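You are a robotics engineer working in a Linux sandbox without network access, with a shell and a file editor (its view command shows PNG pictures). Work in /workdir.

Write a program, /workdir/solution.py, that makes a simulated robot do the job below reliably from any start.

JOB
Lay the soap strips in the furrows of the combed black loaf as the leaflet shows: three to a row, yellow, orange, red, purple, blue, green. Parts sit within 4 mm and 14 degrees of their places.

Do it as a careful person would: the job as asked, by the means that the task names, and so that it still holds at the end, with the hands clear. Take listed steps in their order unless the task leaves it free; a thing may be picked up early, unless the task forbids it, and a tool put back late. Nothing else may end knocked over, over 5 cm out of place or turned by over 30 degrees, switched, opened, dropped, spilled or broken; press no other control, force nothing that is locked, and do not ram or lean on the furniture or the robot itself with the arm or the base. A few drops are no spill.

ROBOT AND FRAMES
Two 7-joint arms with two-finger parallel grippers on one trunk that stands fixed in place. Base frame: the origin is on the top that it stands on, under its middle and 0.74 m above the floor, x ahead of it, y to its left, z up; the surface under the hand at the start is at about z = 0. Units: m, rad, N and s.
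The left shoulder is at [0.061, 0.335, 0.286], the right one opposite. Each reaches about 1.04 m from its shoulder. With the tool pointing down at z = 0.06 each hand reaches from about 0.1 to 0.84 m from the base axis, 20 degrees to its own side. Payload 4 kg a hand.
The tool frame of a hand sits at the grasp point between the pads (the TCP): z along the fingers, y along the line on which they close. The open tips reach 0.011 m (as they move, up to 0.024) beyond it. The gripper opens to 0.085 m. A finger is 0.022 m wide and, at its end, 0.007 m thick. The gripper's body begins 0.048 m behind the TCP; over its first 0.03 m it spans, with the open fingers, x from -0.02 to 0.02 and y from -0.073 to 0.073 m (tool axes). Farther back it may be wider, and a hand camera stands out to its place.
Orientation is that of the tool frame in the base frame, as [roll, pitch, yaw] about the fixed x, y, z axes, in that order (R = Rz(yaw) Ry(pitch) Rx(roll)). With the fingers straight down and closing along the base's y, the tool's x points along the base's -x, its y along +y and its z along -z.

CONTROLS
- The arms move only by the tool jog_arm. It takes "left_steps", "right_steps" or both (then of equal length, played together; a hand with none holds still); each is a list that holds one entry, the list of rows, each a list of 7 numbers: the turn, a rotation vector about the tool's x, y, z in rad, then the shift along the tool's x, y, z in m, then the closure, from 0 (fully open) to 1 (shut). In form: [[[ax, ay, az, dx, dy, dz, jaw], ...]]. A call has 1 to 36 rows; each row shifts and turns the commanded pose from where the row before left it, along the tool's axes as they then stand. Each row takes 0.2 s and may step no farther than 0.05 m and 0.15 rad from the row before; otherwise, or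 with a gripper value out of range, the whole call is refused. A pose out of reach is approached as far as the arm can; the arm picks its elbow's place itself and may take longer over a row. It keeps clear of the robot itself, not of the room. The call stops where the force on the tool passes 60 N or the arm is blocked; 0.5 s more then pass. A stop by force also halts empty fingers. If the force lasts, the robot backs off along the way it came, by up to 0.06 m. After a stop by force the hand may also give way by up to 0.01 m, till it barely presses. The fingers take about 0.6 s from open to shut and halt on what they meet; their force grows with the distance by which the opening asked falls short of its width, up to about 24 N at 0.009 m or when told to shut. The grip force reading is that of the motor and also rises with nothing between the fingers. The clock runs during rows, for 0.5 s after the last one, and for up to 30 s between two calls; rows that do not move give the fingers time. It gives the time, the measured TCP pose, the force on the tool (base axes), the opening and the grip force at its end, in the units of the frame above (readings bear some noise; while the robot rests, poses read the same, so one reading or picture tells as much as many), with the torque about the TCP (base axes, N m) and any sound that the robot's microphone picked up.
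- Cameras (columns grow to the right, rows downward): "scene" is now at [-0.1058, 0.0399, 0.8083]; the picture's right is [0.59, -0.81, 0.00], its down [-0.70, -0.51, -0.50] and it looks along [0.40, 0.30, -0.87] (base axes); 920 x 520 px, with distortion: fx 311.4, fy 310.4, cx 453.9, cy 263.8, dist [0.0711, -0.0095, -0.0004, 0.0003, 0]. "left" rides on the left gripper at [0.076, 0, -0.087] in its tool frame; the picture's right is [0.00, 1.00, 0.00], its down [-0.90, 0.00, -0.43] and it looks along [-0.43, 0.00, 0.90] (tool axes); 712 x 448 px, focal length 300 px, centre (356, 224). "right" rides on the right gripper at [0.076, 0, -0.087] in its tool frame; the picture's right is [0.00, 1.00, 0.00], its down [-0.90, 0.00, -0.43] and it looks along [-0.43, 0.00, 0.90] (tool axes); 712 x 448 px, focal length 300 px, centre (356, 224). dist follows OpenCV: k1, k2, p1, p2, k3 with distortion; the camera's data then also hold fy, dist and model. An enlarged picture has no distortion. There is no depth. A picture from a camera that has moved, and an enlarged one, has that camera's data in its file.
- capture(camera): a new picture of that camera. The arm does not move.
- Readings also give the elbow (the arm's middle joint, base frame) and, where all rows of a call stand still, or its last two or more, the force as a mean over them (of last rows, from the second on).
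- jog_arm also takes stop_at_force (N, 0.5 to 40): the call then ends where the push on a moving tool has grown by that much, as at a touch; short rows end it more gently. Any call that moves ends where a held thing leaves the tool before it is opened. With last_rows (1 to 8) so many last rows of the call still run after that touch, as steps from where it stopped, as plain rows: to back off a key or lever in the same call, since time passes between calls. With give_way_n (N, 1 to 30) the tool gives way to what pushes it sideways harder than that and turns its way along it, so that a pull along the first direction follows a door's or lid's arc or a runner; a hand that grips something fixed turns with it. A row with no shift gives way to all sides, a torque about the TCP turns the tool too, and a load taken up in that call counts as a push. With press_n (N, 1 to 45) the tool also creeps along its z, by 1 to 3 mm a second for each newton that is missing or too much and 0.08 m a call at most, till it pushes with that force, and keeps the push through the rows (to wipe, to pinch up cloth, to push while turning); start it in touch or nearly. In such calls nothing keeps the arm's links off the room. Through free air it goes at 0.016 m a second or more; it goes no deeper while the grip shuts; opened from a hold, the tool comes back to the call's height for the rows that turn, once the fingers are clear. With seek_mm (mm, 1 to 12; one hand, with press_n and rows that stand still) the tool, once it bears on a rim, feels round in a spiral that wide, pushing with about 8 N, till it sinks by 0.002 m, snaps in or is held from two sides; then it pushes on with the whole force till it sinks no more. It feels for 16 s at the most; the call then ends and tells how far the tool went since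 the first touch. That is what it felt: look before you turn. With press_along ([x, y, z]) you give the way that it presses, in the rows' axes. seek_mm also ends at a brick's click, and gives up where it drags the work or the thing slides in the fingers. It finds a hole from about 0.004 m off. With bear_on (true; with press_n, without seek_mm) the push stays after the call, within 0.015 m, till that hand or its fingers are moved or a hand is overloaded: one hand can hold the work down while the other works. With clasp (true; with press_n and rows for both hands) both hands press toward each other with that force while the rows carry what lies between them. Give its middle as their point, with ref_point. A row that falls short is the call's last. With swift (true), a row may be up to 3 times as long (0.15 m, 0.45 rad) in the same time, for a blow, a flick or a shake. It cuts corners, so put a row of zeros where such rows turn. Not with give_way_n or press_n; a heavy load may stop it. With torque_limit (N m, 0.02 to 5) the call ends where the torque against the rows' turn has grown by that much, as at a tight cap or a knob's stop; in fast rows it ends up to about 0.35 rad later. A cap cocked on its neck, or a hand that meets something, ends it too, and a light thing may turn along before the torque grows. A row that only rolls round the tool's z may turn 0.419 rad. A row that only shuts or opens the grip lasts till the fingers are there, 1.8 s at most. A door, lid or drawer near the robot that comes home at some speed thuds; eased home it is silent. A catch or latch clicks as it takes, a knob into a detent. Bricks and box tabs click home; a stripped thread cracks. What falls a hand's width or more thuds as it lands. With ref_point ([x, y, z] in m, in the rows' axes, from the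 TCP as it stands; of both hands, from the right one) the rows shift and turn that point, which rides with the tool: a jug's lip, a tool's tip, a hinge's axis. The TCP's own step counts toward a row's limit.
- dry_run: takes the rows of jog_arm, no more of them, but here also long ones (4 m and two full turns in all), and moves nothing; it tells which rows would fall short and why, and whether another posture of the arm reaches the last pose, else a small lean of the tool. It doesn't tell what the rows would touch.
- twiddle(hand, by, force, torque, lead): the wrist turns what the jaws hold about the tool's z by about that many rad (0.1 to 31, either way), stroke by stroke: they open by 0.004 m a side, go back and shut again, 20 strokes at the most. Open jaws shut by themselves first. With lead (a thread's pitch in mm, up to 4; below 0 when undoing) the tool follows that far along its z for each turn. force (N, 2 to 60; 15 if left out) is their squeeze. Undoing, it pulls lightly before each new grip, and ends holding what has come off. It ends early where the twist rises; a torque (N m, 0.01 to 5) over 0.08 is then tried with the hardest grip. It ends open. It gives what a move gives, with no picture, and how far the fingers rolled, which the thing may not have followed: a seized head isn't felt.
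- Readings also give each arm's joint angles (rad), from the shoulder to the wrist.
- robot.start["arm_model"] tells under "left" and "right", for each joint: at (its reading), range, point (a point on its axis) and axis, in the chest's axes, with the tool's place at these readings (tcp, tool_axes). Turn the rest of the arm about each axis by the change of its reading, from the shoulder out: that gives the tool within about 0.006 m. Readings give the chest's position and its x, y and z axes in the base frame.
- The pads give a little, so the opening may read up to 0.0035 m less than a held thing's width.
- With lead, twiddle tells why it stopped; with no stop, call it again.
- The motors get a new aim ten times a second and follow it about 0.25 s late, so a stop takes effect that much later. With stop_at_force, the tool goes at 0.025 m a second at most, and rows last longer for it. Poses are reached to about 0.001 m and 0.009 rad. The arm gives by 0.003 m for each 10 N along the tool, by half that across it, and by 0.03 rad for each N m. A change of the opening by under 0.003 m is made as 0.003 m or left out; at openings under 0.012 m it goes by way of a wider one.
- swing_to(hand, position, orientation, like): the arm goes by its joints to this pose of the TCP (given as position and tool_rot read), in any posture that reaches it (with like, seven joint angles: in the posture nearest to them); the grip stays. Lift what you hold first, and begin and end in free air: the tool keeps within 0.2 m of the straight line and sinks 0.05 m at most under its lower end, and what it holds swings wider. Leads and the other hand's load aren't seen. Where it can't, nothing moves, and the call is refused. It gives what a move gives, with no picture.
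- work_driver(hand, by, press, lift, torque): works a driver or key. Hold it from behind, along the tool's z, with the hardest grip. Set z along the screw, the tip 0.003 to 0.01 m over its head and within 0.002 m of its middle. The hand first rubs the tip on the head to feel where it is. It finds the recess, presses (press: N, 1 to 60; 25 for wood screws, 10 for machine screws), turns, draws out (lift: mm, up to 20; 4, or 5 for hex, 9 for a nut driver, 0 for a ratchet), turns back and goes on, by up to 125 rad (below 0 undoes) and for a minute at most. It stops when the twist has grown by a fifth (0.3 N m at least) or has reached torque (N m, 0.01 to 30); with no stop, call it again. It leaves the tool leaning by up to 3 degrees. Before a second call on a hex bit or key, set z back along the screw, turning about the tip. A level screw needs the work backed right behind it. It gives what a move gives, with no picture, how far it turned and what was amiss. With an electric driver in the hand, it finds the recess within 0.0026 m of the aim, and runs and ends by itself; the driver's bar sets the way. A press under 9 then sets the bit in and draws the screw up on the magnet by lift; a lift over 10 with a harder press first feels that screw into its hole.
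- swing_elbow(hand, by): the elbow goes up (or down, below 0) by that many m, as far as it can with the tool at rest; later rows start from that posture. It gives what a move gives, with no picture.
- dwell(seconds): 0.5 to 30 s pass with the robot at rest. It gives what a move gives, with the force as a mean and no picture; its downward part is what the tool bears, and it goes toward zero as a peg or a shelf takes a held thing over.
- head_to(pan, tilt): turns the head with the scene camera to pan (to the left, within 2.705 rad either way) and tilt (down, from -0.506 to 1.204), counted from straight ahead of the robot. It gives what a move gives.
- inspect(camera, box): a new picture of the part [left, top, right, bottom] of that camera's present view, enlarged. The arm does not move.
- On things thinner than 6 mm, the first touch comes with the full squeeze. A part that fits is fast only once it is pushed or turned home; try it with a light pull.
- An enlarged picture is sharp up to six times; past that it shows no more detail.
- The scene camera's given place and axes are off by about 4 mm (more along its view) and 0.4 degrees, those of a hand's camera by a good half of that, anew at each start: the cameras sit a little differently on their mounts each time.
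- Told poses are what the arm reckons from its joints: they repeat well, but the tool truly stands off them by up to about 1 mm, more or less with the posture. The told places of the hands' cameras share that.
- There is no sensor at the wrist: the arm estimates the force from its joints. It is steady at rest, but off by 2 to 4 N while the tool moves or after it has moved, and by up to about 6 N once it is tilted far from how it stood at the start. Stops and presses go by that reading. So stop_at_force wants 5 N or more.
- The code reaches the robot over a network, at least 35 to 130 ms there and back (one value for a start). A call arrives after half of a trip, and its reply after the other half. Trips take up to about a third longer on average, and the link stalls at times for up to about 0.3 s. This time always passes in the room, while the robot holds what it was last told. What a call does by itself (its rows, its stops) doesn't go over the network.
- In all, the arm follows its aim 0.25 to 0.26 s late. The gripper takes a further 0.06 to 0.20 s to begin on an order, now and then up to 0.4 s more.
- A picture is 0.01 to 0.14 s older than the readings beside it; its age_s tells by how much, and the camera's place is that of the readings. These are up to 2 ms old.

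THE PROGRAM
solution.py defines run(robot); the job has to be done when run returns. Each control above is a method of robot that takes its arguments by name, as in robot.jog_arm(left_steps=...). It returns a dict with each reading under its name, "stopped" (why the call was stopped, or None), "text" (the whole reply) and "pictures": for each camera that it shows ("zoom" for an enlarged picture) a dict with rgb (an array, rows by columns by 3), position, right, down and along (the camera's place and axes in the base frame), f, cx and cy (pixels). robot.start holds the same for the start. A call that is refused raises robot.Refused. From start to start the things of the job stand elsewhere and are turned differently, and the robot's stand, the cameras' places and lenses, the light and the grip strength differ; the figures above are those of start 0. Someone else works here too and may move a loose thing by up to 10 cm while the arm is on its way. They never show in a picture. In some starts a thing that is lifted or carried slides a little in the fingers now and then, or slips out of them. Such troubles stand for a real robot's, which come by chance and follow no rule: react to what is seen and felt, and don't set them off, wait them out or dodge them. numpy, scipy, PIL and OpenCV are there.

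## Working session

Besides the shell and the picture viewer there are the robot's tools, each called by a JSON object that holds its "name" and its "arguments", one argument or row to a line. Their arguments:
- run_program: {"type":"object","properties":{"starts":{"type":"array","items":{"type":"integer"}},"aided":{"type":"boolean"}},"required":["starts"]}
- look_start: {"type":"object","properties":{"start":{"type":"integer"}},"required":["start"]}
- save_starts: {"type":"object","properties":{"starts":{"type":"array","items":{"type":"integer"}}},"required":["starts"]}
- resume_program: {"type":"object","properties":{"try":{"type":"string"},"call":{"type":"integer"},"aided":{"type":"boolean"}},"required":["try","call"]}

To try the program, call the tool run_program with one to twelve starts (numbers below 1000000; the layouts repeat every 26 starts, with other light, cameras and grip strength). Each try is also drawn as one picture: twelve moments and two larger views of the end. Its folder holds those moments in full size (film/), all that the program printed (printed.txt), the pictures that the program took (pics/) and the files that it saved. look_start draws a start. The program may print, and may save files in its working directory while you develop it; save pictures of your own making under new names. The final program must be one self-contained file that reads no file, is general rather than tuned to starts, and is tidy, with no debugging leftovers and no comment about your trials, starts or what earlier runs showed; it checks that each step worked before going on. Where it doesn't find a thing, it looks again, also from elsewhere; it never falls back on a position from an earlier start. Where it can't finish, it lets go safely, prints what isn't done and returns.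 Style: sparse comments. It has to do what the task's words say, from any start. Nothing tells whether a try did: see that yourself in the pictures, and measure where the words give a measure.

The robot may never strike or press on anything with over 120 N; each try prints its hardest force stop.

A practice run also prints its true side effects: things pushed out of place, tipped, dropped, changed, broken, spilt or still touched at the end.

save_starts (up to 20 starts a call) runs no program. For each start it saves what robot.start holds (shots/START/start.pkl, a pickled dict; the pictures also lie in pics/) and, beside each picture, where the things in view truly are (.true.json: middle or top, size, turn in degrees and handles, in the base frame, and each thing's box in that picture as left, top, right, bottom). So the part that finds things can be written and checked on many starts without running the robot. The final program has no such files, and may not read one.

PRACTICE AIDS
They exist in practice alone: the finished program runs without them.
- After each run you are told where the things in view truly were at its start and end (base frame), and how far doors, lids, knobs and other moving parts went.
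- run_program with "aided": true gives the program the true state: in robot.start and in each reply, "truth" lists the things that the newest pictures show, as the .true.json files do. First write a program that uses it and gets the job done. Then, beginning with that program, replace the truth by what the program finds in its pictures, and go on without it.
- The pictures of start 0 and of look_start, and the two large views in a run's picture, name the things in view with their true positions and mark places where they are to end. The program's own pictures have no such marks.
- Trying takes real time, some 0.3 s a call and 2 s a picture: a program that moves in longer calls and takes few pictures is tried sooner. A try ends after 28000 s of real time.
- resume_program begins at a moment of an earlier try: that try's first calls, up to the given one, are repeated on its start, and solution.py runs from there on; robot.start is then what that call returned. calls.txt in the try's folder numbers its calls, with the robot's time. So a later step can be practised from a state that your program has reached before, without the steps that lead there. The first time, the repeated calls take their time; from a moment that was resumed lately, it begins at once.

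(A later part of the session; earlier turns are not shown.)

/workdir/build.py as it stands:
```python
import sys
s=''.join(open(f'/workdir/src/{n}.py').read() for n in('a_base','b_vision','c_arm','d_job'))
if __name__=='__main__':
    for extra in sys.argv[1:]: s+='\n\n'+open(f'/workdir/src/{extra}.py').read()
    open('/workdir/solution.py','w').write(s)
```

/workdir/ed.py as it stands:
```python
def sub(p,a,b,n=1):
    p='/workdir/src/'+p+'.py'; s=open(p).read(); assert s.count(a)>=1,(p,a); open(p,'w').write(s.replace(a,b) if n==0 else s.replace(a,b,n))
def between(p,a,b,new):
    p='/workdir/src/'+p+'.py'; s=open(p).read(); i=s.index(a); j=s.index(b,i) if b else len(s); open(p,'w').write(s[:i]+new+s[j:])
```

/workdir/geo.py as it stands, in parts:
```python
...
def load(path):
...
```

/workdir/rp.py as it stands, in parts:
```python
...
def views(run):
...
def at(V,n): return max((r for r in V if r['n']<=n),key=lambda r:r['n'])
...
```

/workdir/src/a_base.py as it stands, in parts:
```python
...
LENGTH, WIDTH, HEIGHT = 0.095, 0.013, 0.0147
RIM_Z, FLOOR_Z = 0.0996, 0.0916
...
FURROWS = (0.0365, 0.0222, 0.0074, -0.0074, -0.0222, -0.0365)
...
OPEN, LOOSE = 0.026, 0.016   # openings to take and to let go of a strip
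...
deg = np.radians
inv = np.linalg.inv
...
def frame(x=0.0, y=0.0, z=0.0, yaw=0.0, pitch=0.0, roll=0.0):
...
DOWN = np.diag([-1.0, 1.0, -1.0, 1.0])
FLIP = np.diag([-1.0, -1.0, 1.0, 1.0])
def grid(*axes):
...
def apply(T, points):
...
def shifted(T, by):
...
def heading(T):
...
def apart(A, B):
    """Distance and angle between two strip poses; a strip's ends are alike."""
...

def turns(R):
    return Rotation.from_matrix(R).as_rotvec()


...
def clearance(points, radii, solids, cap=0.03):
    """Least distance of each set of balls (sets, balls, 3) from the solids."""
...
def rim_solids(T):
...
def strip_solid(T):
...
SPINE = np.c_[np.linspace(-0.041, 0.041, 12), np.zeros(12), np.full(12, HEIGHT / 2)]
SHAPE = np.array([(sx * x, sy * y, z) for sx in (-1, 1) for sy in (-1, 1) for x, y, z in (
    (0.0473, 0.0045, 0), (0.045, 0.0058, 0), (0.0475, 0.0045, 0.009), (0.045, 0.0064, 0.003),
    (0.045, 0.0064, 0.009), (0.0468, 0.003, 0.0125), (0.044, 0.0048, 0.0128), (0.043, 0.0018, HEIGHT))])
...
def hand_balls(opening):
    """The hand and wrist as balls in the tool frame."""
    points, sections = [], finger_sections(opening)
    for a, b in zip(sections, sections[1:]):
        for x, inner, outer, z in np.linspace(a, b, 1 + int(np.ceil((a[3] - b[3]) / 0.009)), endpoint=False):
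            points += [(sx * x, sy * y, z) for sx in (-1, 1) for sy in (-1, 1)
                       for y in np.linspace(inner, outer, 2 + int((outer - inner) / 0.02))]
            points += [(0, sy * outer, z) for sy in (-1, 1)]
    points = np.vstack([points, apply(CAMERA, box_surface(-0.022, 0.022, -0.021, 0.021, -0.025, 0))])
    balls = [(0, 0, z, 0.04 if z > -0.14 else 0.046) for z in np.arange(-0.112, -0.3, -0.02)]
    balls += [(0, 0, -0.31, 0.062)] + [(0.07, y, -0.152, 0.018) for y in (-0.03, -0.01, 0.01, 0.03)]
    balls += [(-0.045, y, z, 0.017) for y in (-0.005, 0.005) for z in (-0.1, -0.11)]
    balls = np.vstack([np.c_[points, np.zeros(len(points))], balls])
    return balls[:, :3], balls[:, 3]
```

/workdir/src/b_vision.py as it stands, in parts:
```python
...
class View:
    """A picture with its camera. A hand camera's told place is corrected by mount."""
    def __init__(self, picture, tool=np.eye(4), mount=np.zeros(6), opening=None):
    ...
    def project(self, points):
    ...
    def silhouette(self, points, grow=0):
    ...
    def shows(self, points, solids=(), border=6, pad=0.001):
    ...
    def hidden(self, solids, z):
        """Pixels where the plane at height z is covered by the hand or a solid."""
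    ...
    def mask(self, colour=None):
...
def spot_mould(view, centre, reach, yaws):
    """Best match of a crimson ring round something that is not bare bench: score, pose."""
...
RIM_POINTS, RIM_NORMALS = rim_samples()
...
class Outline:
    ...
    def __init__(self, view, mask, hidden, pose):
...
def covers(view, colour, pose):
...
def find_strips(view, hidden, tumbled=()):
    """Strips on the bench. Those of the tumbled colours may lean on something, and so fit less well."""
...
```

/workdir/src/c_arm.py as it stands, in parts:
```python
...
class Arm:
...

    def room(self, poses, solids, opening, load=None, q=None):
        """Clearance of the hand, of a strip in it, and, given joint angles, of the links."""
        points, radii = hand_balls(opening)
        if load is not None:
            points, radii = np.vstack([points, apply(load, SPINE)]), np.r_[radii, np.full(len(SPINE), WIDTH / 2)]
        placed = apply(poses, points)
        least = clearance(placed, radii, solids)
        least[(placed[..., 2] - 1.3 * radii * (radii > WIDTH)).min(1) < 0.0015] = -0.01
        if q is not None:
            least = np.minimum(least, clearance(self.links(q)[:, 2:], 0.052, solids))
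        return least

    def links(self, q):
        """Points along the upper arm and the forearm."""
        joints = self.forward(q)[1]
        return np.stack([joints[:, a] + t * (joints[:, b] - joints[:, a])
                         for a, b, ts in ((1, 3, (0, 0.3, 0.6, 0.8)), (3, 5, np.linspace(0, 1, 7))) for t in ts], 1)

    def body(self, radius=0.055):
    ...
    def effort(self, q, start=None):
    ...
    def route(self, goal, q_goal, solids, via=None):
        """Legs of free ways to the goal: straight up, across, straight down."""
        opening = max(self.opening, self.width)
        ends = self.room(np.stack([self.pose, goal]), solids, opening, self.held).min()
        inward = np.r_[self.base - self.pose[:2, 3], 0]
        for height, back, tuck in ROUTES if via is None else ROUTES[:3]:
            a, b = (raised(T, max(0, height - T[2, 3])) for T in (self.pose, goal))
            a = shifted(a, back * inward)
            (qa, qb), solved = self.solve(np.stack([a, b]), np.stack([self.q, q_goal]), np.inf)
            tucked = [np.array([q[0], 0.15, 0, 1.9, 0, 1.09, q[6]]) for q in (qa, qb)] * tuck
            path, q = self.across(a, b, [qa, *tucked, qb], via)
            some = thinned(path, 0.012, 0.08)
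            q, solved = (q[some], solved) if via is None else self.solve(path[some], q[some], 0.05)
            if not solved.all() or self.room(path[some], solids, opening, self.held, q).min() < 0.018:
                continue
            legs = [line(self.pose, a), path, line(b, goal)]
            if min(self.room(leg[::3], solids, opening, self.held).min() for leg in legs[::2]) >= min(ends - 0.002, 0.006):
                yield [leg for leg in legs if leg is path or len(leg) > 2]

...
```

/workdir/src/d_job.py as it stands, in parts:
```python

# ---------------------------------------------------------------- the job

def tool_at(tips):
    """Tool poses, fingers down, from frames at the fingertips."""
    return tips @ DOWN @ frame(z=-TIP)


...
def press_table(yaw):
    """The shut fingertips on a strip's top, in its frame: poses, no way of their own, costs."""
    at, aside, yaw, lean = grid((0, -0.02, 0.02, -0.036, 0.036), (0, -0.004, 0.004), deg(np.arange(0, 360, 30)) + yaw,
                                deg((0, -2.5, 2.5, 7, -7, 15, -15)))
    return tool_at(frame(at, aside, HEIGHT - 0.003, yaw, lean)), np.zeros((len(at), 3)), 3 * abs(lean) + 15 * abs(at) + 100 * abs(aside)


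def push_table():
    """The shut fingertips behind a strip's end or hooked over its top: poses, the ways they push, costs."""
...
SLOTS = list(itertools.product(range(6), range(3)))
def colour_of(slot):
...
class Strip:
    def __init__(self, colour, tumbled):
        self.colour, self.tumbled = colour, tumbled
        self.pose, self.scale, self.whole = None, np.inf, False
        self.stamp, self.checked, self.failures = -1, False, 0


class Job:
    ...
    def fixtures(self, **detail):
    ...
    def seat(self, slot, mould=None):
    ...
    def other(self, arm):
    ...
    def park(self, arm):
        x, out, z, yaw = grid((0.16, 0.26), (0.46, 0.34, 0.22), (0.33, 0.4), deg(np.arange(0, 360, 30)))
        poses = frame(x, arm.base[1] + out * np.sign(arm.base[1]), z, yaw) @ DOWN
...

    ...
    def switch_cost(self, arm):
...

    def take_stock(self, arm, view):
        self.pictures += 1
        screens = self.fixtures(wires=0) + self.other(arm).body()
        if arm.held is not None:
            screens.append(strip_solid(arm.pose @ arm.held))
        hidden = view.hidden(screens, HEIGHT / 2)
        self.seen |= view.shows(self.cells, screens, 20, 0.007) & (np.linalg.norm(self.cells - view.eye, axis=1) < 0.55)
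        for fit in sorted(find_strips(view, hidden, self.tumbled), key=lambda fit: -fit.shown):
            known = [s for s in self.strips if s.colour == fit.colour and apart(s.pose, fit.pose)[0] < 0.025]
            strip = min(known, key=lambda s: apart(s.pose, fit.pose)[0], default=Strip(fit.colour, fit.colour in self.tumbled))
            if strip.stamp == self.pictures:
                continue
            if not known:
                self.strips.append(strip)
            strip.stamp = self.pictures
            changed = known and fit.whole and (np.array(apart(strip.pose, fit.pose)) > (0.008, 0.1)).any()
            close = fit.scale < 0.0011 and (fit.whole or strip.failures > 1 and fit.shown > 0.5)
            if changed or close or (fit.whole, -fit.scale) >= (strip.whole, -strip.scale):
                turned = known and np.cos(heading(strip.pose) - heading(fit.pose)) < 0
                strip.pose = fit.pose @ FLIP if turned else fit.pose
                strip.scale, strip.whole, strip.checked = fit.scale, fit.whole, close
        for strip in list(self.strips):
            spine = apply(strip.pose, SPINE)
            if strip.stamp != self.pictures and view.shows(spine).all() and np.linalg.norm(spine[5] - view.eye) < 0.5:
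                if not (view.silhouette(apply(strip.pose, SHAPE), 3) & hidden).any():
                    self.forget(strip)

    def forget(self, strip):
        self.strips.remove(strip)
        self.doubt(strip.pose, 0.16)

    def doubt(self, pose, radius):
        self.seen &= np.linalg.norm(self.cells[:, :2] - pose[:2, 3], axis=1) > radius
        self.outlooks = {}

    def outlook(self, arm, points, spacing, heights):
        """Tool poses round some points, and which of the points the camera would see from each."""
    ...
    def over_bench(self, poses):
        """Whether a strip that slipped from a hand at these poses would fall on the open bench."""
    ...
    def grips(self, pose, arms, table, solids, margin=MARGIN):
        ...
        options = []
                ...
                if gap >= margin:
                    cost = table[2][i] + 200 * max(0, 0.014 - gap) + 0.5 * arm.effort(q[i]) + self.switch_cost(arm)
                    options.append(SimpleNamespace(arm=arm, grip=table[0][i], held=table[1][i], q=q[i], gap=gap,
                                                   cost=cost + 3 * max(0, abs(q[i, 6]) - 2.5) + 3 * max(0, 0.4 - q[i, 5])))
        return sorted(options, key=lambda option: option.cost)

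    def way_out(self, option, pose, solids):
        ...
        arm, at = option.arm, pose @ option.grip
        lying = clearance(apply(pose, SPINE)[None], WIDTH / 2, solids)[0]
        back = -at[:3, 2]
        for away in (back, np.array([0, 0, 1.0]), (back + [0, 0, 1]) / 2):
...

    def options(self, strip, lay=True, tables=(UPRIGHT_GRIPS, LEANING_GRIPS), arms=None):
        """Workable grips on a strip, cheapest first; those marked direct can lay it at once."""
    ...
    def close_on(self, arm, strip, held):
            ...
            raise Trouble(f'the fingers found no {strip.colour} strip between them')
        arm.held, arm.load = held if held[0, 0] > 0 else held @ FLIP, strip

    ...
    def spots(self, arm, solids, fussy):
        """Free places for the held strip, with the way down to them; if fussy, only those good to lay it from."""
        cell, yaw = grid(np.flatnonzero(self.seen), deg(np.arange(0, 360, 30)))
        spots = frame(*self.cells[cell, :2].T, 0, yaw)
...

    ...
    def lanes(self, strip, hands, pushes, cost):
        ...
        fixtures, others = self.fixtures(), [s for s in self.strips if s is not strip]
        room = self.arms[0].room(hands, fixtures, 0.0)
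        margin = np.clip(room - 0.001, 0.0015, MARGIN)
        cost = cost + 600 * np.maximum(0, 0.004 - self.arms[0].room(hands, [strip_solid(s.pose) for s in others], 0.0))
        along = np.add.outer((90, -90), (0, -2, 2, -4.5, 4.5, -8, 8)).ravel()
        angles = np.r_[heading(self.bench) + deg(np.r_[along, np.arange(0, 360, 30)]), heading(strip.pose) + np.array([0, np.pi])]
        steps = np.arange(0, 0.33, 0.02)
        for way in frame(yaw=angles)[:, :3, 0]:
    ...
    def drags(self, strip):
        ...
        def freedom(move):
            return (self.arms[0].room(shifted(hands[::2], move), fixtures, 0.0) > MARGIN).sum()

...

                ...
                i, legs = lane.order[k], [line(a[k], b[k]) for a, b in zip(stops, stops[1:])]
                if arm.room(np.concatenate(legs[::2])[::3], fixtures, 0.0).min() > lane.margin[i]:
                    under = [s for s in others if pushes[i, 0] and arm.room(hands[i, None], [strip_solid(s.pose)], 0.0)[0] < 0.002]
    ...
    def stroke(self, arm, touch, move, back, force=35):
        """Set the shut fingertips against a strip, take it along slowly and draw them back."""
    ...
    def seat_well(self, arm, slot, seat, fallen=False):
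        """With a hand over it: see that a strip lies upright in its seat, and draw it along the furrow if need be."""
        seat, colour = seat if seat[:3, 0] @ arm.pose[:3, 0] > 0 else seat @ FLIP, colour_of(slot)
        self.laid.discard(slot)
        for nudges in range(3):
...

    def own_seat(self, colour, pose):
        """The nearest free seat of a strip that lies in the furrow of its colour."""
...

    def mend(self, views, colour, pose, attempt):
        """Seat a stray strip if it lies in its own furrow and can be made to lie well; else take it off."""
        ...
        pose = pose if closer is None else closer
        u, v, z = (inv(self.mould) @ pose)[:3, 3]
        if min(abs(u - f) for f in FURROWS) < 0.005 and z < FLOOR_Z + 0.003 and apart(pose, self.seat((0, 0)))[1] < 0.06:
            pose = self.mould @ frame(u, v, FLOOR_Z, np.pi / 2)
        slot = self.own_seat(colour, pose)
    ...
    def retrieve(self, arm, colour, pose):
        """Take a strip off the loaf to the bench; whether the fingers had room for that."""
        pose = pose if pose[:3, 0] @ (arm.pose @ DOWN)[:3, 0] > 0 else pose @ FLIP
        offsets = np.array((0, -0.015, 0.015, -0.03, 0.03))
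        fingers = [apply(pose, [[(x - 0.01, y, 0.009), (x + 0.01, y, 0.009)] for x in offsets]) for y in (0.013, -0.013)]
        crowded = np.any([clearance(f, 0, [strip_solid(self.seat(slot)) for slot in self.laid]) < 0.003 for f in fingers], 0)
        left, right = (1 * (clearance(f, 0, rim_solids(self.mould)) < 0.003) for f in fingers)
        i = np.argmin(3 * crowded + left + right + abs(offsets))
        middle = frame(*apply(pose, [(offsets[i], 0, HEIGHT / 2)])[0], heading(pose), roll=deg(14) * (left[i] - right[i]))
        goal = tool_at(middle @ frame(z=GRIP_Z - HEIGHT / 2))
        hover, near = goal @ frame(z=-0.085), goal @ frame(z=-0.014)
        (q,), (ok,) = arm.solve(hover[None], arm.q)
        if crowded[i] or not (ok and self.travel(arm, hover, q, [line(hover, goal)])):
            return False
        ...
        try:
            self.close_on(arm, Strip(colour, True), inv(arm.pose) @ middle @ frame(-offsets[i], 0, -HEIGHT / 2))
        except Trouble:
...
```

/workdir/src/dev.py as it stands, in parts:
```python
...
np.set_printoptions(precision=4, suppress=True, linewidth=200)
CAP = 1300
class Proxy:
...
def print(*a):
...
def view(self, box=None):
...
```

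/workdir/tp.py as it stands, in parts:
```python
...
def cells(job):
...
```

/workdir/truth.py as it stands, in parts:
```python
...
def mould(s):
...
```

View /workdir/t.png

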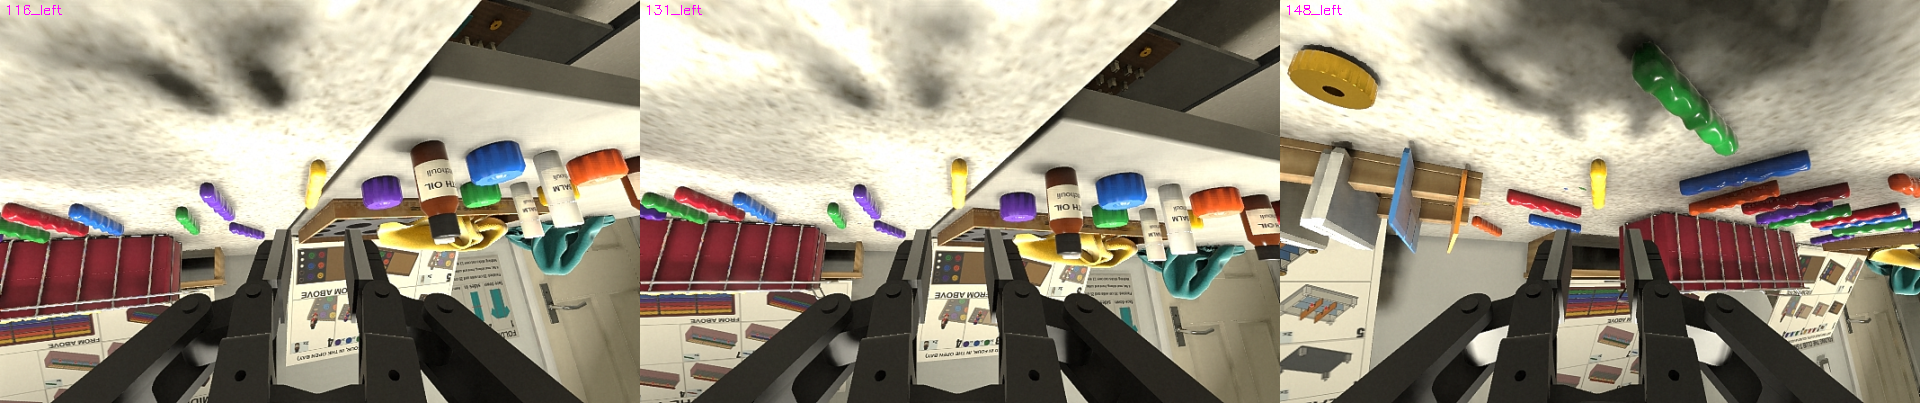

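```bash
cd /workdir && python - <<'E'
from ed import *
sub('d_job','''        self.seen |= view.shows(self.cells, screens, 20, 0.007) & (np.linalg.norm(self.cells - view.eye, axis=1) < 0.55)
''','''        reach = min(0.55, 2.2 * view.eye[2])   # farther off, strips are too small or hide one another
        self.seen |= view.shows(self.cells, screens, 20, 0.007) & (np.linalg.norm(self.cells - view.eye, axis=1) < reach)
''')
sub('d_job','''            if strip.stamp != self.pictures and view.shows(spine).all() and np.linalg.norm(spine[5] - view.eye) < 0.5:
                if not (view.silhouette(apply(strip.pose, SHAPE), 3) & hidden).any():
                    self.forget(strip)
''','''            distance = np.linalg.norm(spine[5] - view.eye)
            if strip.stamp != self.pictures and view.shows(spine).all() and distance < 0.5:
                place = view.silhouette(apply(strip.pose, SHAPE), 3)
                if not hidden[place].any() and (distance < reach or not view.mask(strip.colour)[place].any()):
                    self.forget(strip)
''')
E
sed -i 's/^CAP = 1300/CAP = 1700/' src/dev.py; python -c "
from PIL import Image; im=Image.open('/workdir/runs/034_start111/film.png'); print(im.size)"
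```

```text
(1280, 1000)
```

View /workdir/runs/034_start111/film.png

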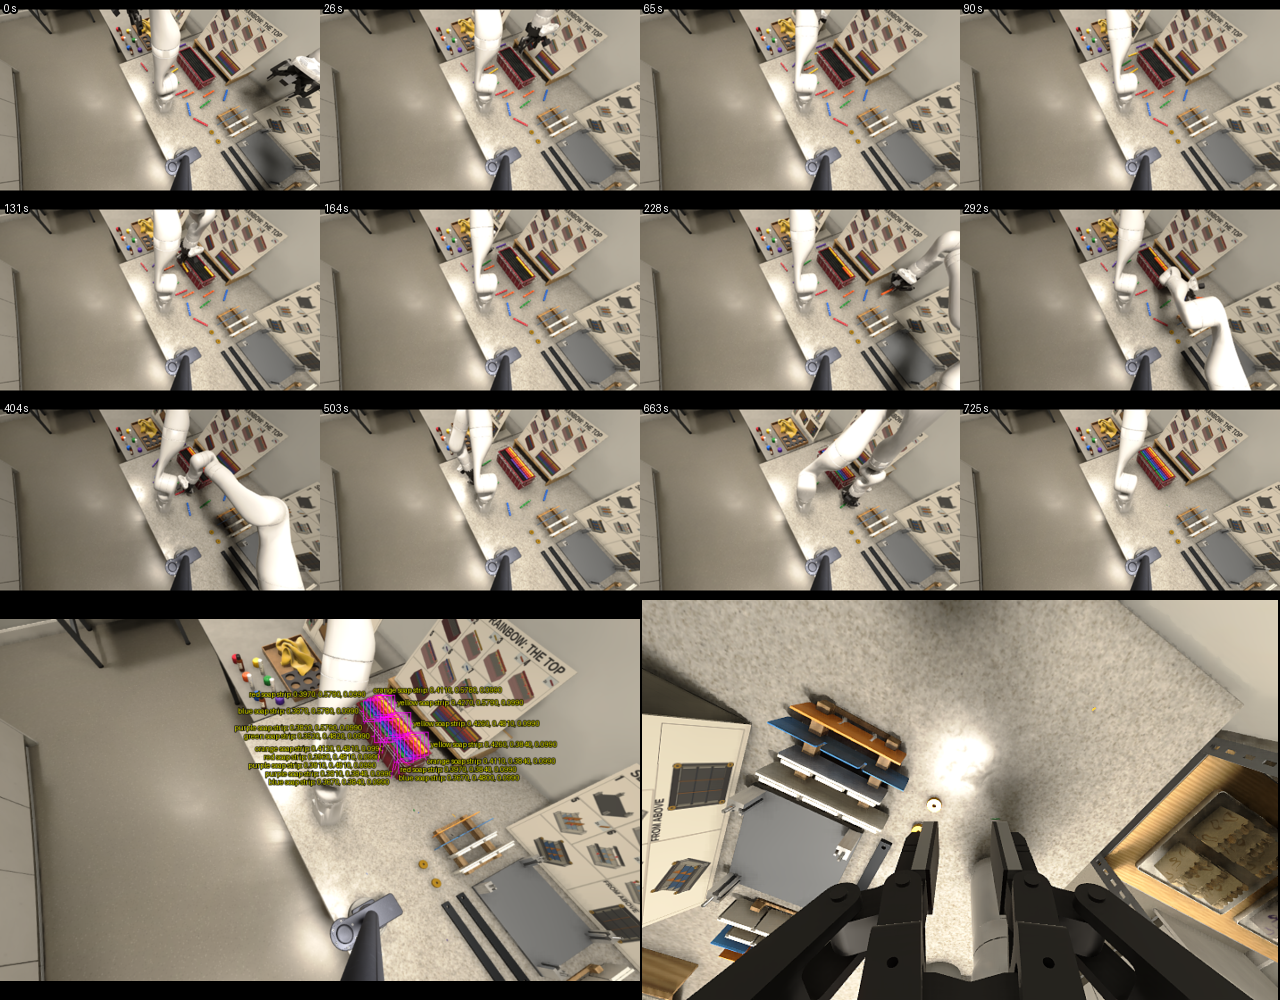

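```bash
cd /workdir && cat > t16.py <<'E'
from rp import *
import mont
best=[]
V=views('034_start104')
for r in V:
    if r['box'] is not None or r['bench'] is None: continue
    v=View(geo.load(r['file'][:-4]),r['pose'],r['mount'],r['width'])
    L=r['bench']@frame(0.1445,0,0.08,pitch=deg(36))
    P=apply(L,np.stack(grid([0],np.linspace(-.2,.2,9),np.linspace(0.01,.32,9)),1))
    best.append((v.shows(P).sum(),r['n']))
best.sort(reverse=True); print(best[:5])
ims=[]
for _,n in best[:2]:
    r=at(V,n); v=View(geo.load(r['file'][:-4]),r['pose'],r['mount'],r['width'])
    L=r['bench']@frame(0.1445,0,0.08,pitch=deg(36))
    y,z=np.meshgrid(np.linspace(.21,-.21,900),np.linspace(.33,0,700))
    px=v.project(apply(L,np.stack([0*y,y,z],-1))).astype(np.float32)
    ims.append(cv2.remap(cv2.imread(r['file']),px[...,0],px[...,1],cv2.INTER_CUBIC))
cv2.imwrite('t.png',np.hstack(ims))
E
python t16.py
```

```text
[(np.int64(30), 5), (np.int64(22), 151), (np.int64(15), 8), (np.int64(14), 20), (np.int64(13), 402)]
```

View /workdir/t.png

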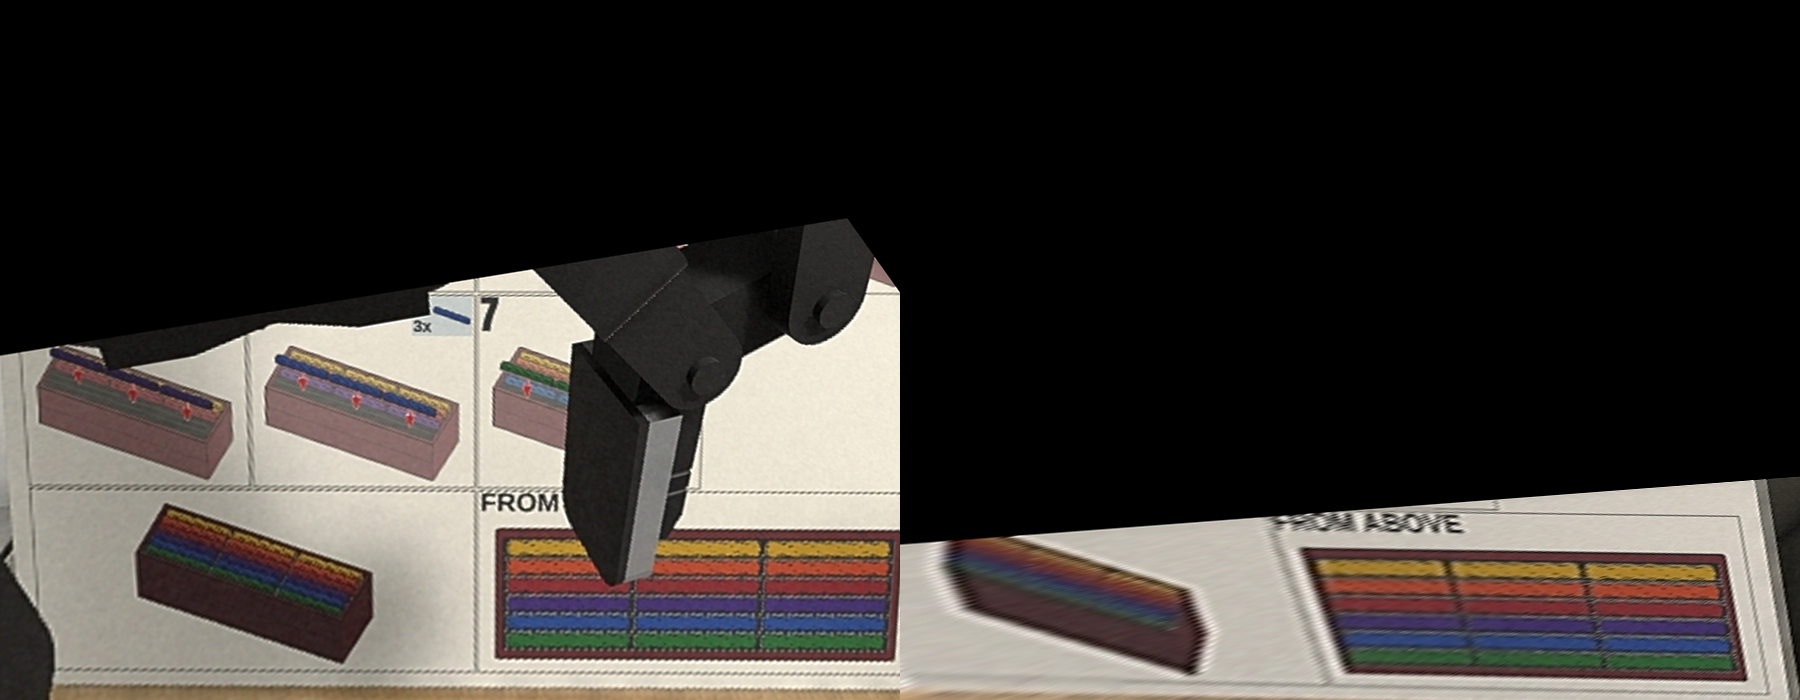

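```bash
cd /workdir && awk 'length>120 {print FILENAME":"FNR": "$0}' src/[a-d]_*.py
```

```text
src/b_vision.py:198:     expected, agree = (np.abs(RIM_NORMALS[i, :2]).sum(0) for i in (np.concatenate([e.expected for e in edges]), agreeing))
src/b_vision.py:321:             if fit.error < (0.0025 if colour in tumbled else 0.0012) + 1.2 * fit.scale and fit.filled > 0.5 and fit.ends:
src/c_arm.py:104:         """A dense path from a to b, with its joint angles: through the stops of the joints, or straight by the corners in via."""
src/c_arm.py:105:         q = np.concatenate([np.linspace(q0, q1, 150 + int(np.abs(q1 - q0).max() / 0.006)) for q0, q1 in zip(stops, stops[1:])])
src/c_arm.py:131:             if min(self.room(leg[::3], solids, opening, self.held).min() for leg in legs[::2]) >= min(ends - 0.002, 0.006):
src/d_job.py:39:     return tool_at(frame(at, aside, HEIGHT - 0.003, yaw, lean)), np.zeros((len(at), 3)), 3 * abs(lean) + 15 * abs(at) + 100 * abs(aside)
src/d_job.py:44:     side, flip, lean, at = grid((-1, 1), (0, np.pi), deg((0, 12, 22, 32, 42)), (-0.06, 0.06, 0, -0.02, 0.02, -0.036, 0.036))
src/d_job.py:234:                 _, rough = spot_mould(view, self.mould[:2, 3], (0.12, 0.12), heading(self.mould) + deg(np.arange(-40, 41, 2)))
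src/d_job.py:255:         self.seen |= view.shows(self.cells, screens, 20, 0.007) & (np.linalg.norm(self.cells - view.eye, axis=1) < reach)
src/d_job.py:258:             strip = min(known, key=lambda s: apart(s.pose, fit.pose)[0], default=Strip(fit.colour, fit.colour in self.tumbled))
src/d_job.py:340:         return (room > 0.05) & (poses[:, 2, 3] < 0.25) & (np.linalg.norm(poses[:, None, :2, 3] - self.cells[self.weights == 1, :2], axis=-1).min(1) < 0.025)
src/d_job.py:349:         gains = [o.shown @ (self.weights * ~self.seen) * (o.arm.held is None or self.over_bench(o.poses)) for o in outlooks]
src/d_job.py:373:                                                    cost=cost + 3 * max(0, abs(q[i, 6]) - 2.5) + 3 * max(0, 0.4 - q[i, 5])))
src/d_job.py:386:                     and clearance(apply(way @ inv(option.grip), SPINE), WIDTH / 2, solids).min() >= min(0.003, lying - 0.0005)):
src/d_job.py:507:         spot, z, yaw, lean = grid(np.arange(len(spots)), (0.1, 0.17, 0.24), deg(np.arange(0, 360, 30)), deg((30, 45, 60)))
src/d_job.py:517:         strain = sum(np.maximum(0, np.abs(a[:, 3:] - (1.4, 0, 1.1, 0)) - (0.8, 1.5, 0.6, 2.4)).sum(1) for a in (q, q_take))
src/d_job.py:526:             if not all(ok.all() and a.room(poses, solids, OPEN, q=joints).min() > 0.025 for a, poses, joints, ok in ways):
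src/d_job.py:624:         angles = np.r_[heading(self.bench) + deg(np.r_[along, np.arange(0, 360, 30)]), heading(strip.pose) + np.array([0, np.pi])]
src/d_job.py:639:                 least[alive] = np.minimum(least[alive], self.arms[0].room(shifted(hands[alive], steps[k] * way), fixtures, 0.0))
src/d_job.py:651:         hands, pushes, cost = map(np.concatenate, zip(press_table(heading(self.bench) - heading(strip.pose)), push_table()))
src/d_job.py:671:             stops = [shifted(hands[lane.order] @ frame(z=-z), t * lane.move) for t, z in ((0, 0.13), (0, 0), (1, 0), (1, 0.13))]
src/d_job.py:678:                     under = [s for s in others if pushes[i, 0] and arm.room(hands[i, None], [strip_solid(s.pose)], 0.0)[0] < 0.002]
src/d_job.py:772:         self.stroke(arm, tool_at(frame(*pose[:2, 3], pose[2, 3] + HEIGHT - 0.003, heading(arm.pose @ DOWN))), move, 0.085)
src/d_job.py:819:         return next((seat for seat in free if all(covers(v, colour, seat) for v in views)), None) if pose is None else pose
src/d_job.py:842:             return min((s for s in SLOTS if s[0] == row and s not in self.laid), key=lambda s: abs(SEATS[s[1]] - v), default=None)
src/d_job.py:850:         if min(abs(u - f) for f in FURROWS) < 0.005 and z < FLOOR_Z + 0.003 and apart(pose, self.seat((0, 0)))[1] < 0.06:
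src/d_job.py:865:         fingers = [apply(pose, [[(x - 0.01, y, 0.009), (x + 0.01, y, 0.009)] for x in offsets]) for y in (0.013, -0.013)]
src/d_job.py:866:         crowded = np.any([clearance(f, 0, [strip_solid(self.seat(slot)) for slot in self.laid]) < 0.003 for f in fingers], 0)
src/d_job.py:869:         middle = frame(*apply(pose, [(offsets[i], 0, HEIGHT / 2)])[0], heading(pose), roll=deg(14) * (left[i] - right[i]))
```

```bash
cd /workdir && python - <<'E'
from ed import *
sub('b_vision','''    expected, agree = (np.abs(RIM_NORMALS[i, :2]).sum(0) for i in (np.concatenate([e.expected for e in edges]), agreeing))
''','''    showing = np.concatenate([e.expected for e in edges])
    expected, agree = (np.abs(RIM_NORMALS[i, :2]).sum(0) for i in (showing, agreeing))
''')
sub('b_vision','''            if fit.error < (0.0025 if colour in tumbled else 0.0012) + 1.2 * fit.scale and fit.filled > 0.5 and fit.ends:
''','''            allowed = (0.0025 if colour in tumbled else 0.0012) + 1.2 * fit.scale
            if fit.error < allowed and fit.filled > 0.5 and fit.ends:
''')
sub('c_arm','''        """A dense path from a to b, with its joint angles: through the stops of the joints, or straight by the corners in via."""
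        q = np.concatenate([np.linspace(q0, q1, 150 + int(np.abs(q1 - q0).max() / 0.006)) for q0, q1 in zip(stops, stops[1:])])
''','''        """A dense path from a to b and its joint angles: through the joints' stops, or by the corners in via."""
        q = np.concatenate([np.linspace(q0, q1, 150 + int(np.abs(q1 - q0).max() / 0.006))
                            for q0, q1 in zip(stops, stops[1:])])
''')
sub('c_arm','''            if min(self.room(leg[::3], solids, opening, self.held).min() for leg in legs[::2]) >= min(ends - 0.002, 0.006):
''','''            if all(self.room(leg[::3], solids, opening, self.held).min() >= needed for leg in legs[::2]):
''')
sub('c_arm','''        ends = self.room(np.stack([self.pose, goal]), solids, opening, self.held).min()
''','''        needed = min(self.room(np.stack([self.pose, goal]), solids, opening, self.held).min() - 0.002, 0.006)
''')
sub('d_job','''    at, aside, yaw, lean = grid((0, -0.02, 0.02, -0.036, 0.036), (0, -0.004, 0.004), deg(np.arange(0, 360, 30)) + yaw,
                                deg((0, -2.5, 2.5, 7, -7, 15, -15)))
    return tool_at(frame(at, aside, HEIGHT - 0.003, yaw, lean)), np.zeros((len(at), 3)), 3 * abs(lean) + 15 * abs(at) + 100 * abs(aside)
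''','''    at, aside, yaw, lean = grid(ALONG, (0, -0.004, 0.004), AROUND + yaw, deg((0, -2.5, 2.5, 7, -7, 15, -15)))
    poses = tool_at(frame(at, aside, HEIGHT - 0.003, yaw, lean))
    return poses, np.zeros((len(at), 3)), 3 * abs(lean) + 15 * abs(at) + 100 * abs(aside)
''')
sub('d_job','''(-0.06, 0.06, 0, -0.02, 0.02, -0.036, 0.036))''','''(-0.06, 0.06, *ALONG))''')
sub('d_job','''# ---------------------------------------------------------------- the job
''','''# ---------------------------------------------------------------- the job

AROUND = deg(np.arange(0, 360, 30))
ALONG = (0, -0.02, 0.02, -0.036, 0.036)   # where to touch a strip, from its middle

''')
sub('d_job','''(0.33, 0.4), deg(np.arange(0, 360, 30)))''','''(0.33, 0.4), AROUND)''')
sub('d_job','''(0.1, 0.17, 0.24), deg(np.arange(0, 360, 30)), deg''','''(0.1, 0.17, 0.24), AROUND, deg''')
sub('d_job','''grid(np.flatnonzero(self.seen), deg(np.arange(0, 360, 30)))''','''grid(np.flatnonzero(self.seen), AROUND)''')
sub('d_job','''                _, rough = spot_mould(view, self.mould[:2, 3], (0.12, 0.12), heading(self.mould) + deg(np.arange(-40, 41, 2)))
''','''                yaws = heading(self.mould) + deg(np.arange(-40, 41, 2))
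                _, rough = spot_mould(view, self.mould[:2, 3], (0.12, 0.12), yaws)
''')
between('d_job','''    def take_stock(self, arm, view):''','''    def forget(self, strip):''','''    def take_stock(self, arm, view):
        """Bring the list of strips up to date with a picture."""
        self.pictures += 1
        screens = self.fixtures(wires=0) + self.other(arm).body()
        if arm.held is not None:
            screens.append(strip_solid(arm.pose @ arm.held))
        hidden = view.hidden(screens, HEIGHT / 2)
        reach = min(0.55, 2.2 * view.eye[2])   # farther off, strips are too small or hide one another
        within = np.linalg.norm(self.cells - view.eye, axis=1) < reach
        self.seen |= within & view.shows(self.cells, screens, 20, 0.007)
        for fit in sorted(find_strips(view, hidden, self.tumbled), key=lambda fit: -fit.shown):
            self.note(fit)
        for strip in list(self.strips):
            spine = apply(strip.pose, SPINE)
            distance = np.linalg.norm(spine[5] - view.eye)
            if strip.stamp != self.pictures and view.shows(spine).all() and distance < 0.5:
                place = view.silhouette(apply(strip.pose, SHAPE), 3)
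                if not hidden[place].any() and (distance < reach or not view.mask(strip.colour)[place].any()):
                    self.forget(strip)

    def note(self, fit):
        known = [s for s in self.strips if s.colour == fit.colour and apart(s.pose, fit.pose)[0] < 0.025]
        if not known:
            known = [Strip(fit.colour, fit.colour in self.tumbled, fit.pose)]
            self.strips += known
        strip = min(known, key=lambda s: apart(s.pose, fit.pose)[0])
        if strip.stamp == self.pictures:
            return
        strip.stamp = self.pictures
        changed = fit.whole and (np.array(apart(strip.pose, fit.pose)) > (0.008, 0.1)).any()
        close = fit.scale < 0.0011 and (fit.whole or strip.failures > 1 and fit.shown > 0.5)
        if changed or close or (fit.whole, -fit.scale) >= (strip.whole, -strip.scale):
            strip.pose = facing(fit.pose, strip.pose)
            strip.scale, strip.whole, strip.checked = fit.scale, fit.whole, close

''')
sub('d_job','''    def __init__(self, colour, tumbled):
        self.colour, self.tumbled = colour, tumbled
        self.pose, self.scale, self.whole = None, np.inf, False
''','''    def __init__(self, colour, tumbled, pose):
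        self.colour, self.tumbled, self.pose = colour, tumbled, pose
        self.scale, self.whole = np.inf, False   # how coarsely it was seen, and whether in full
''')
sub('d_job','Strip(colour, True), inv','Strip(colour, True, pose), inv')
sub('a_base','''def turns(R):''','''def facing(pose, like):
    """A strip's pose, with the end in front that points the way of another frame's x."""
    return pose if pose[:3, 0] @ like[:3, 0] > 0 else pose @ FLIP


def turns(R):''')
sub('d_job','''        seat, colour = seat if seat[:3, 0] @ arm.pose[:3, 0] > 0 else seat @ FLIP, colour_of(slot)
''','''        seat, colour = facing(seat, arm.pose), colour_of(slot)
''')
sub('d_job','''        pose = pose if pose[:3, 0] @ (arm.pose @ DOWN)[:3, 0] > 0 else pose @ FLIP
''','''        pose = facing(pose, arm.pose @ DOWN)
''')
sub('d_job','''held if held[0, 0] > 0 else held @ FLIP, strip''','''facing(held, np.eye(4)), strip''')
sub('d_job','''        return (room > 0.05) & (poses[:, 2, 3] < 0.25) & (np.linalg.norm(poses[:, None, :2, 3] - self.cells[self.weights == 1, :2], axis=-1).min(1) < 0.025)
''','''        outside = np.linalg.norm(poses[:, None, :2, 3] - self.cells[self.weights == 1, :2], axis=-1).min(1)
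        return (room > 0.05) & (outside < 0.025) & (poses[:, 2, 3] < 0.25)
''')
sub('d_job','''        gains = [o.shown @ (self.weights * ~self.seen) * (o.arm.held is None or self.over_bench(o.poses)) for o in outlooks]
''','''        gains = [o.shown @ (self.weights * ~self.seen) * (o.arm.held is None or self.over_bench(o.poses))
                 for o in outlooks]
''')
sub('d_job','''                    cost = table[2][i] + 200 * max(0, 0.014 - gap) + 0.5 * arm.effort(q[i]) + self.switch_cost(arm)
                    options.append(SimpleNamespace(arm=arm, grip=table[0][i], held=table[1][i], q=q[i], gap=gap,
                                                   cost=cost + 3 * max(0, abs(q[i, 6]) - 2.5) + 3 * max(0, 0.4 - q[i, 5])))
''','''                    strain = max(0, abs(q[i, 6]) - 2.5) + max(0, 0.4 - q[i, 5])
                    cost = 200 * max(0, 0.014 - gap) + 3 * strain + 0.5 * arm.effort(q[i]) + self.switch_cost(arm)
                    options.append(SimpleNamespace(arm=arm, grip=table[0][i], held=table[1][i], q=q[i],
                                                   cost=table[2][i] + cost))
''')
sub('d_job','''        lying = clearance(apply(pose, SPINE)[None], WIDTH / 2, solids)[0]
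''','''        needed = min(0.003, clearance(apply(pose, SPINE)[None], WIDTH / 2, solids)[0] - 0.0005)
''')
sub('d_job','''solids).min() >= min(0.003, lying - 0.0005)):''','''solids).min() >= needed):''')
sub('d_job','''        strain = sum(np.maximum(0, np.abs(a[:, 3:] - (1.4, 0, 1.1, 0)) - (0.8, 1.5, 0.6, 2.4)).sum(1) for a in (q, q_take))
''','''        strain = sum(np.maximum(0, np.abs(joints[:, 3:] - (1.4, 0, 1.1, 0)) - (0.8, 1.5, 0.6, 2.4)).sum(1)
                     for joints in (q, q_take))
''')
sub('d_job','''            if not all(ok.all() and a.room(poses, solids, OPEN, q=joints).min() > 0.025 for a, poses, joints, ok in ways):
''','''            if not all(solved.all() and a.room(poses, solids, OPEN, q=joints).min() > 0.025
                       for a, poses, joints, solved in ways):
''')
sub('d_job','''        along = np.add.outer((90, -90), (0, -2, 2, -4.5, 4.5, -8, 8)).ravel()
        angles = np.r_[heading(self.bench) + deg(np.r_[along, np.arange(0, 360, 30)]), heading(strip.pose) + np.array([0, np.pi])]
''','''        along = deg(np.add.outer((90, -90), (0, -2, 2, -4.5, 4.5, -8, 8)).ravel())
        angles = np.r_[heading(self.bench) + np.r_[along, AROUND], heading(strip.pose) + np.array([0, np.pi])]
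''')
sub('d_job','''                least[alive] = np.minimum(least[alive], self.arms[0].room(shifted(hands[alive], steps[k] * way), fixtures, 0.0))
''','''                least[alive] = np.minimum(least[alive], hand_room(shifted(hands[alive], steps[k] * way), fixtures))
''')
sub('d_job','''self.arms[0].room(hands, fixtures, 0.0)''','''hand_room(hands, fixtures)''')
sub('d_job','''self.arms[0].room(hands, [strip_solid(s.pose) for s in others], 0.0)''','''hand_room(hands, [strip_solid(s.pose) for s in others])''')
sub('d_job','''self.arms[0].room(shifted(hands[::2], move), fixtures, 0.0)''','''hand_room(shifted(hands[::2], move), fixtures)''')
sub('d_job','''arm.room(np.concatenate(legs[::2])[::3], fixtures, 0.0).min()''','''hand_room(np.concatenate(legs[::2])[::3], fixtures).min()''')
sub('d_job','''                    under = [s for s in others if pushes[i, 0] and arm.room(hands[i, None], [strip_solid(s.pose)], 0.0)[0] < 0.002]
''','''                    under = [s for s in others
                             if pushes[i, 0] and hand_room(hands[i, None], [strip_solid(s.pose)])[0] < 0.002]
''')
between('c_arm','''    def room(self, poses, solids, opening, load=None, q=None):''','''    def links(self, q):''','''    def room(self, poses, solids, opening, load=None, q=None):
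        """Clearance of the hand, of a strip in it, and, given joint angles, of the links."""
        least = hand_room(poses, solids, opening, load)
        return least if q is None else np.minimum(least, clearance(self.links(q)[:, 2:], 0.052, solids))

''')
sub('a_base','''    return balls[:, :3], balls[:, 3]
''','''    return balls[:, :3], balls[:, 3]


def hand_room(poses, solids, opening=0.0, load=None):
    points, radii = hand_balls(opening)
    if load is not None:
        points, radii = np.vstack([points, apply(load, SPINE)]), np.r_[radii, np.full(len(SPINE), WIDTH / 2)]
    placed = apply(poses, points)
    least = clearance(placed, radii, solids)
    least[(placed[..., 2] - 1.3 * radii * (radii > WIDTH)).min(1) < 0.0015] = -0.01   # on the bench
    return least
''')
sub('d_job','''        hands, pushes, cost = map(np.concatenate, zip(press_table(heading(self.bench) - heading(strip.pose)), push_table()))
''','''        tables = press_table(heading(self.bench) - heading(strip.pose)), push_table()
        hands, pushes, cost = map(np.concatenate, zip(*tables))
''')
sub('d_job','''            stops = [shifted(hands[lane.order] @ frame(z=-z), t * lane.move) for t, z in ((0, 0.13), (0, 0), (1, 0), (1, 0.13))]
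''','''            stops = [shifted(hands[lane.order] @ frame(z=-back), t * lane.move)
                     for t, back in ((0, 0.13), (0, 0), (1, 0), (1, 0.13))]
''')
sub('d_job','''        self.stroke(arm, tool_at(frame(*pose[:2, 3], pose[2, 3] + HEIGHT - 0.003, heading(arm.pose @ DOWN))), move, 0.085)
''','''        tips = frame(*pose[:2, 3], pose[2, 3] + HEIGHT - 0.003, heading(arm.pose @ DOWN))
        self.stroke(arm, tool_at(tips), move, 0.085)
''')
sub('d_job','''        return next((seat for seat in free if all(covers(v, colour, seat) for v in views)), None) if pose is None else pose
''','''        if pose is None:
            pose = next((seat for seat in free if all(covers(view, colour, seat) for view in views)), None)
        return pose
''')
between('d_job','''    def own_seat(self, colour, pose):''','''    def mend(self''','''    def furrow_of(self, pose, above):
        """The furrow in which a strip lies, at most so far above its floor."""
        u, _, z = (inv(self.mould) @ pose)[:3, 3]
        level = z < FLOOR_Z + above and apart(pose, self.seat((0, 0)))[1] < 0.06
        return next((row for row, middle in enumerate(FURROWS) if level and abs(u - middle) < 0.005), None)

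    def own_seat(self, colour, pose):
        """The nearest free seat of a strip that lies in the furrow of its colour."""
        row = self.furrow_of(pose, 0.006)
        free = [slot for slot in SLOTS if slot[0] == row and colour_of(slot) == colour and slot not in self.laid]
        return min(free, key=lambda slot: apart(self.seat(slot), pose)[0], default=None)

''')
sub('d_job','''        u, v, z = (inv(self.mould) @ pose)[:3, 3]
        if min(abs(u - f) for f in FURROWS) < 0.005 and z < FLOOR_Z + 0.003 and apart(pose, self.seat((0, 0)))[1] < 0.06:
''','''        u, v, _ = (inv(self.mould) @ pose)[:3, 3]
        if self.furrow_of(pose, 0.003) is not None:
''')
between('d_job','''        offsets = np.array((0, -0.015, 0.015, -0.03, 0.03))''','''        goal = tool_at(middle @''','''        offsets = np.array((0, -0.015, 0.015, -0.03, 0.03))
        fingers = [apply(pose, [[(x - 0.01, y, 0.009), (x + 0.01, y, 0.009)] for x in offsets])
                   for y in (0.013, -0.013)]
        neighbours = [strip_solid(self.seat(slot)) for slot in self.laid]
        crowded = np.any([clearance(finger, 0, neighbours) < 0.003 for finger in fingers], 0)
        left, right = (1 * (clearance(finger, 0, rim_solids(self.mould)) < 0.003) for finger in fingers)
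        i = np.argmin(3 * crowded + left + right + abs(offsets))
        lean = deg(14) * (left[i] - right[i])   # away from the rim
        middle = frame(*apply(pose, [(offsets[i], 0, HEIGHT / 2)])[0], heading(pose), roll=lean)
''')
E
python build.py && awk 'length>120 {print FILENAME":"FNR": "$0}' src/[a-d]_*.py; python -c "import solution"; grep -n "\.gap\b" src/*.py | head; cat tp.py | head -40
```

```text
# offline planner check on true layouts
import pickle,time,truth,build,sys
exec(build.s)
def setup(s):
    S=pickle.load(open(f'shots/{s}/start.pkl','rb')); job=Job(SimpleNamespace(start=S))
    job.mould=job.bench=frame(*truth.mould(s))
    corners=np.stack([job.seat(slot) for slot in itertools.product((0,5),(0,2))])
    for arm in job.arms:
        ok=[arm.solve(tool_at(raised(corners@turn,z)))[1] for turn in(np.eye(4),FLIP) for z in(.01,.1)]
        if np.all(np.reshape(ok,(2,2,4)).all(1).any(0)): job.placers.append(arm)
    job.arms[0].calibrated=True
    for c,x,y,a in truth.strips(s):
        t=Strip(c, False); t.pose=frame(x,y,0,deg(a)); job.strips.append(t)
    return job
if __name__=='__main__':
  for s in map(int,sys.argv[1:]):
    job=setup(s); t0=time.time(); out=[]
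    for t in job.strips:
        o=next(job.options(t),None); rel=np.round((inv(job.mould)@t.pose)[:2,3],3)
        if o is None:
            t1=time.time(); p=next(job.drags(t),None)
            out.append(f'\n   STUCK {t.colour} {rel} {np.degrees(heading(t.pose)):.0f} '+(f'drag {p.arm.side} {np.round(p.move[:2],3)} blockers {len(p.blockers)} cost {p.cost:.1f} {time.time()-t1:.1f}s' if p else 'NONE')+'\n  ')
        else: out.append(o.arm.side[0]+('' if o.direct else '*')+(f'({o.gap*1000:.0f})' if o.gap<.009 else '')+('' if abs(o.grip[0,2])<.01 else f'p{np.degrees(np.arcsin(o.grip[0,2])):.0f}'))
    print(s,len(job.placers),f'{time.time()-t0:.1f}s',*out)
def cells(job):
    x, y = np.hstack([grid(np.arange(-0.45, 0.31, 0.03), np.arange(-0.57, 0.58, 0.03)), grid((-0.066, 0.066), np.arange(-0.15, 0.16, 0.03)), grid((-0.03, 0, 0.03), (-0.169, 0.169))])
    c = apply(job.bench, np.c_[x, y, np.full(len(x), 0.012)])
    free = clearance(c[:, None], 0, job.fixtures()) > 0.008
    job.cells, job.seen = c[free], np.ones(free.sum(), bool); job.seen[0] = False
    job.weights = np.where((np.hypot(x, y) < 0.42) & (x < 0.17) & (abs(y) < 0.37), 1, 0.1)[free]
def put(arm,q): arm.q=np.array(q,float); arm.pose=arm.forward(arm.q[None])[0][0]
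```

```bash
cd /workdir && grep -n "Strip(" *.py src/x_*.py src/dev.py | grep -v solution.py | cut -c1-140; sed -i 's/t=Strip(c, False); t.pose=frame(x,y,0,deg(a))/t=Strip(c, False, frame(x,y,0,deg(a)))/' tp.py; cat t2.py
```

```text
t.py:6:    if c!='blue': t=Strip(c,False); t.pose=p; job.strips.append(t)
t11.py:5:P=job.mould@frame(u,v,0,deg(a)); t=Strip('green',False); t.pose=P; job.strips=[t]
t2.py:14:    t=Strip('green',False); t.pose=P; job.strips=[t]
tp.py:13:        t=Strip(c, False); t.pose=frame(x,y,0,deg(a)); job.strips.append(t)
src/x_drop.py:66:        self.close_on(arm, Strip(t['name'].split()[0], bad), inv(arm.pose) @ self.mould @ frame(FURROWS[ROW] + s * bad, v, 
# coverage: random lone strips near fixtures, multi-step with ideal strokes
from tp import *
rng=np.random.default_rng(int(sys.argv[1])); s=int(sys.argv[1])
job=setup(s); job.strips=[]; job.laid={(0,0)}
held = next(held for held in RAKE_GRIPS[1] if held[0, 0] > 0 and held[0, 3] > 0)
F=job.fixtures(); n=0; res={}; T=[]
fixed=[(.024,.18,171),(0,.165,0),(0,-.17,5),(.01,.172,-8),(.03,-.175,10)]
while n<int(sys.argv[2]):
    u,v,a=rng.uniform(-.13,.15),rng.uniform(-.26,.26),rng.choice([rng.uniform(0,180),rng.normal(90,8),rng.normal(0,8)])
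    show=bool(fixed) and len(sys.argv)>3
    if show: u,v,a=fixed.pop(0)
    P=job.mould@frame(u,v,0,deg(a))
    if clearance(apply(P,SPINE)[None],WIDTH/2,F)[0]<-.0005: continue
    t=Strip('green',False); t.pose=P; job.strips=[t]
    if any(job.options(t)): continue
    n+=1; K=[]; job.strokes=[]
    for _ in range(5):
        if any(job.options(t)): break
        t0=time.process_time(); p=next(job.drags(t),None); T.append(time.process_time()-t0)
        if not p: K.append('rake' if any(any(job.rakes(t,a,held)) for a in job.arms) else 'NONE'); break
        K.append(('push' if p.force<10 else 'hook' if abs((inv(t.pose)@p.legs[0][-1]@frame(z=TIP))[1,3])>.006 else 'drag')+(str(np.round(p.move[:2],2)) if show else ''))
        job.strokes.append((t.pose,p.legs[0][-1])); t.pose=p.poses[-1]
    k=' '.join(K); res[k]=res.get(k,0)+1
    if 'NONE' in k or len(K)>3 or show: print(s,k,round(u,3),round(v,3),round(a),'->',np.round((inv(job.mould)@t.pose)[:2,3],3),flush=True)
print(s,res,'cpu',np.mean(T).round(1),np.max(T).round(1))
```

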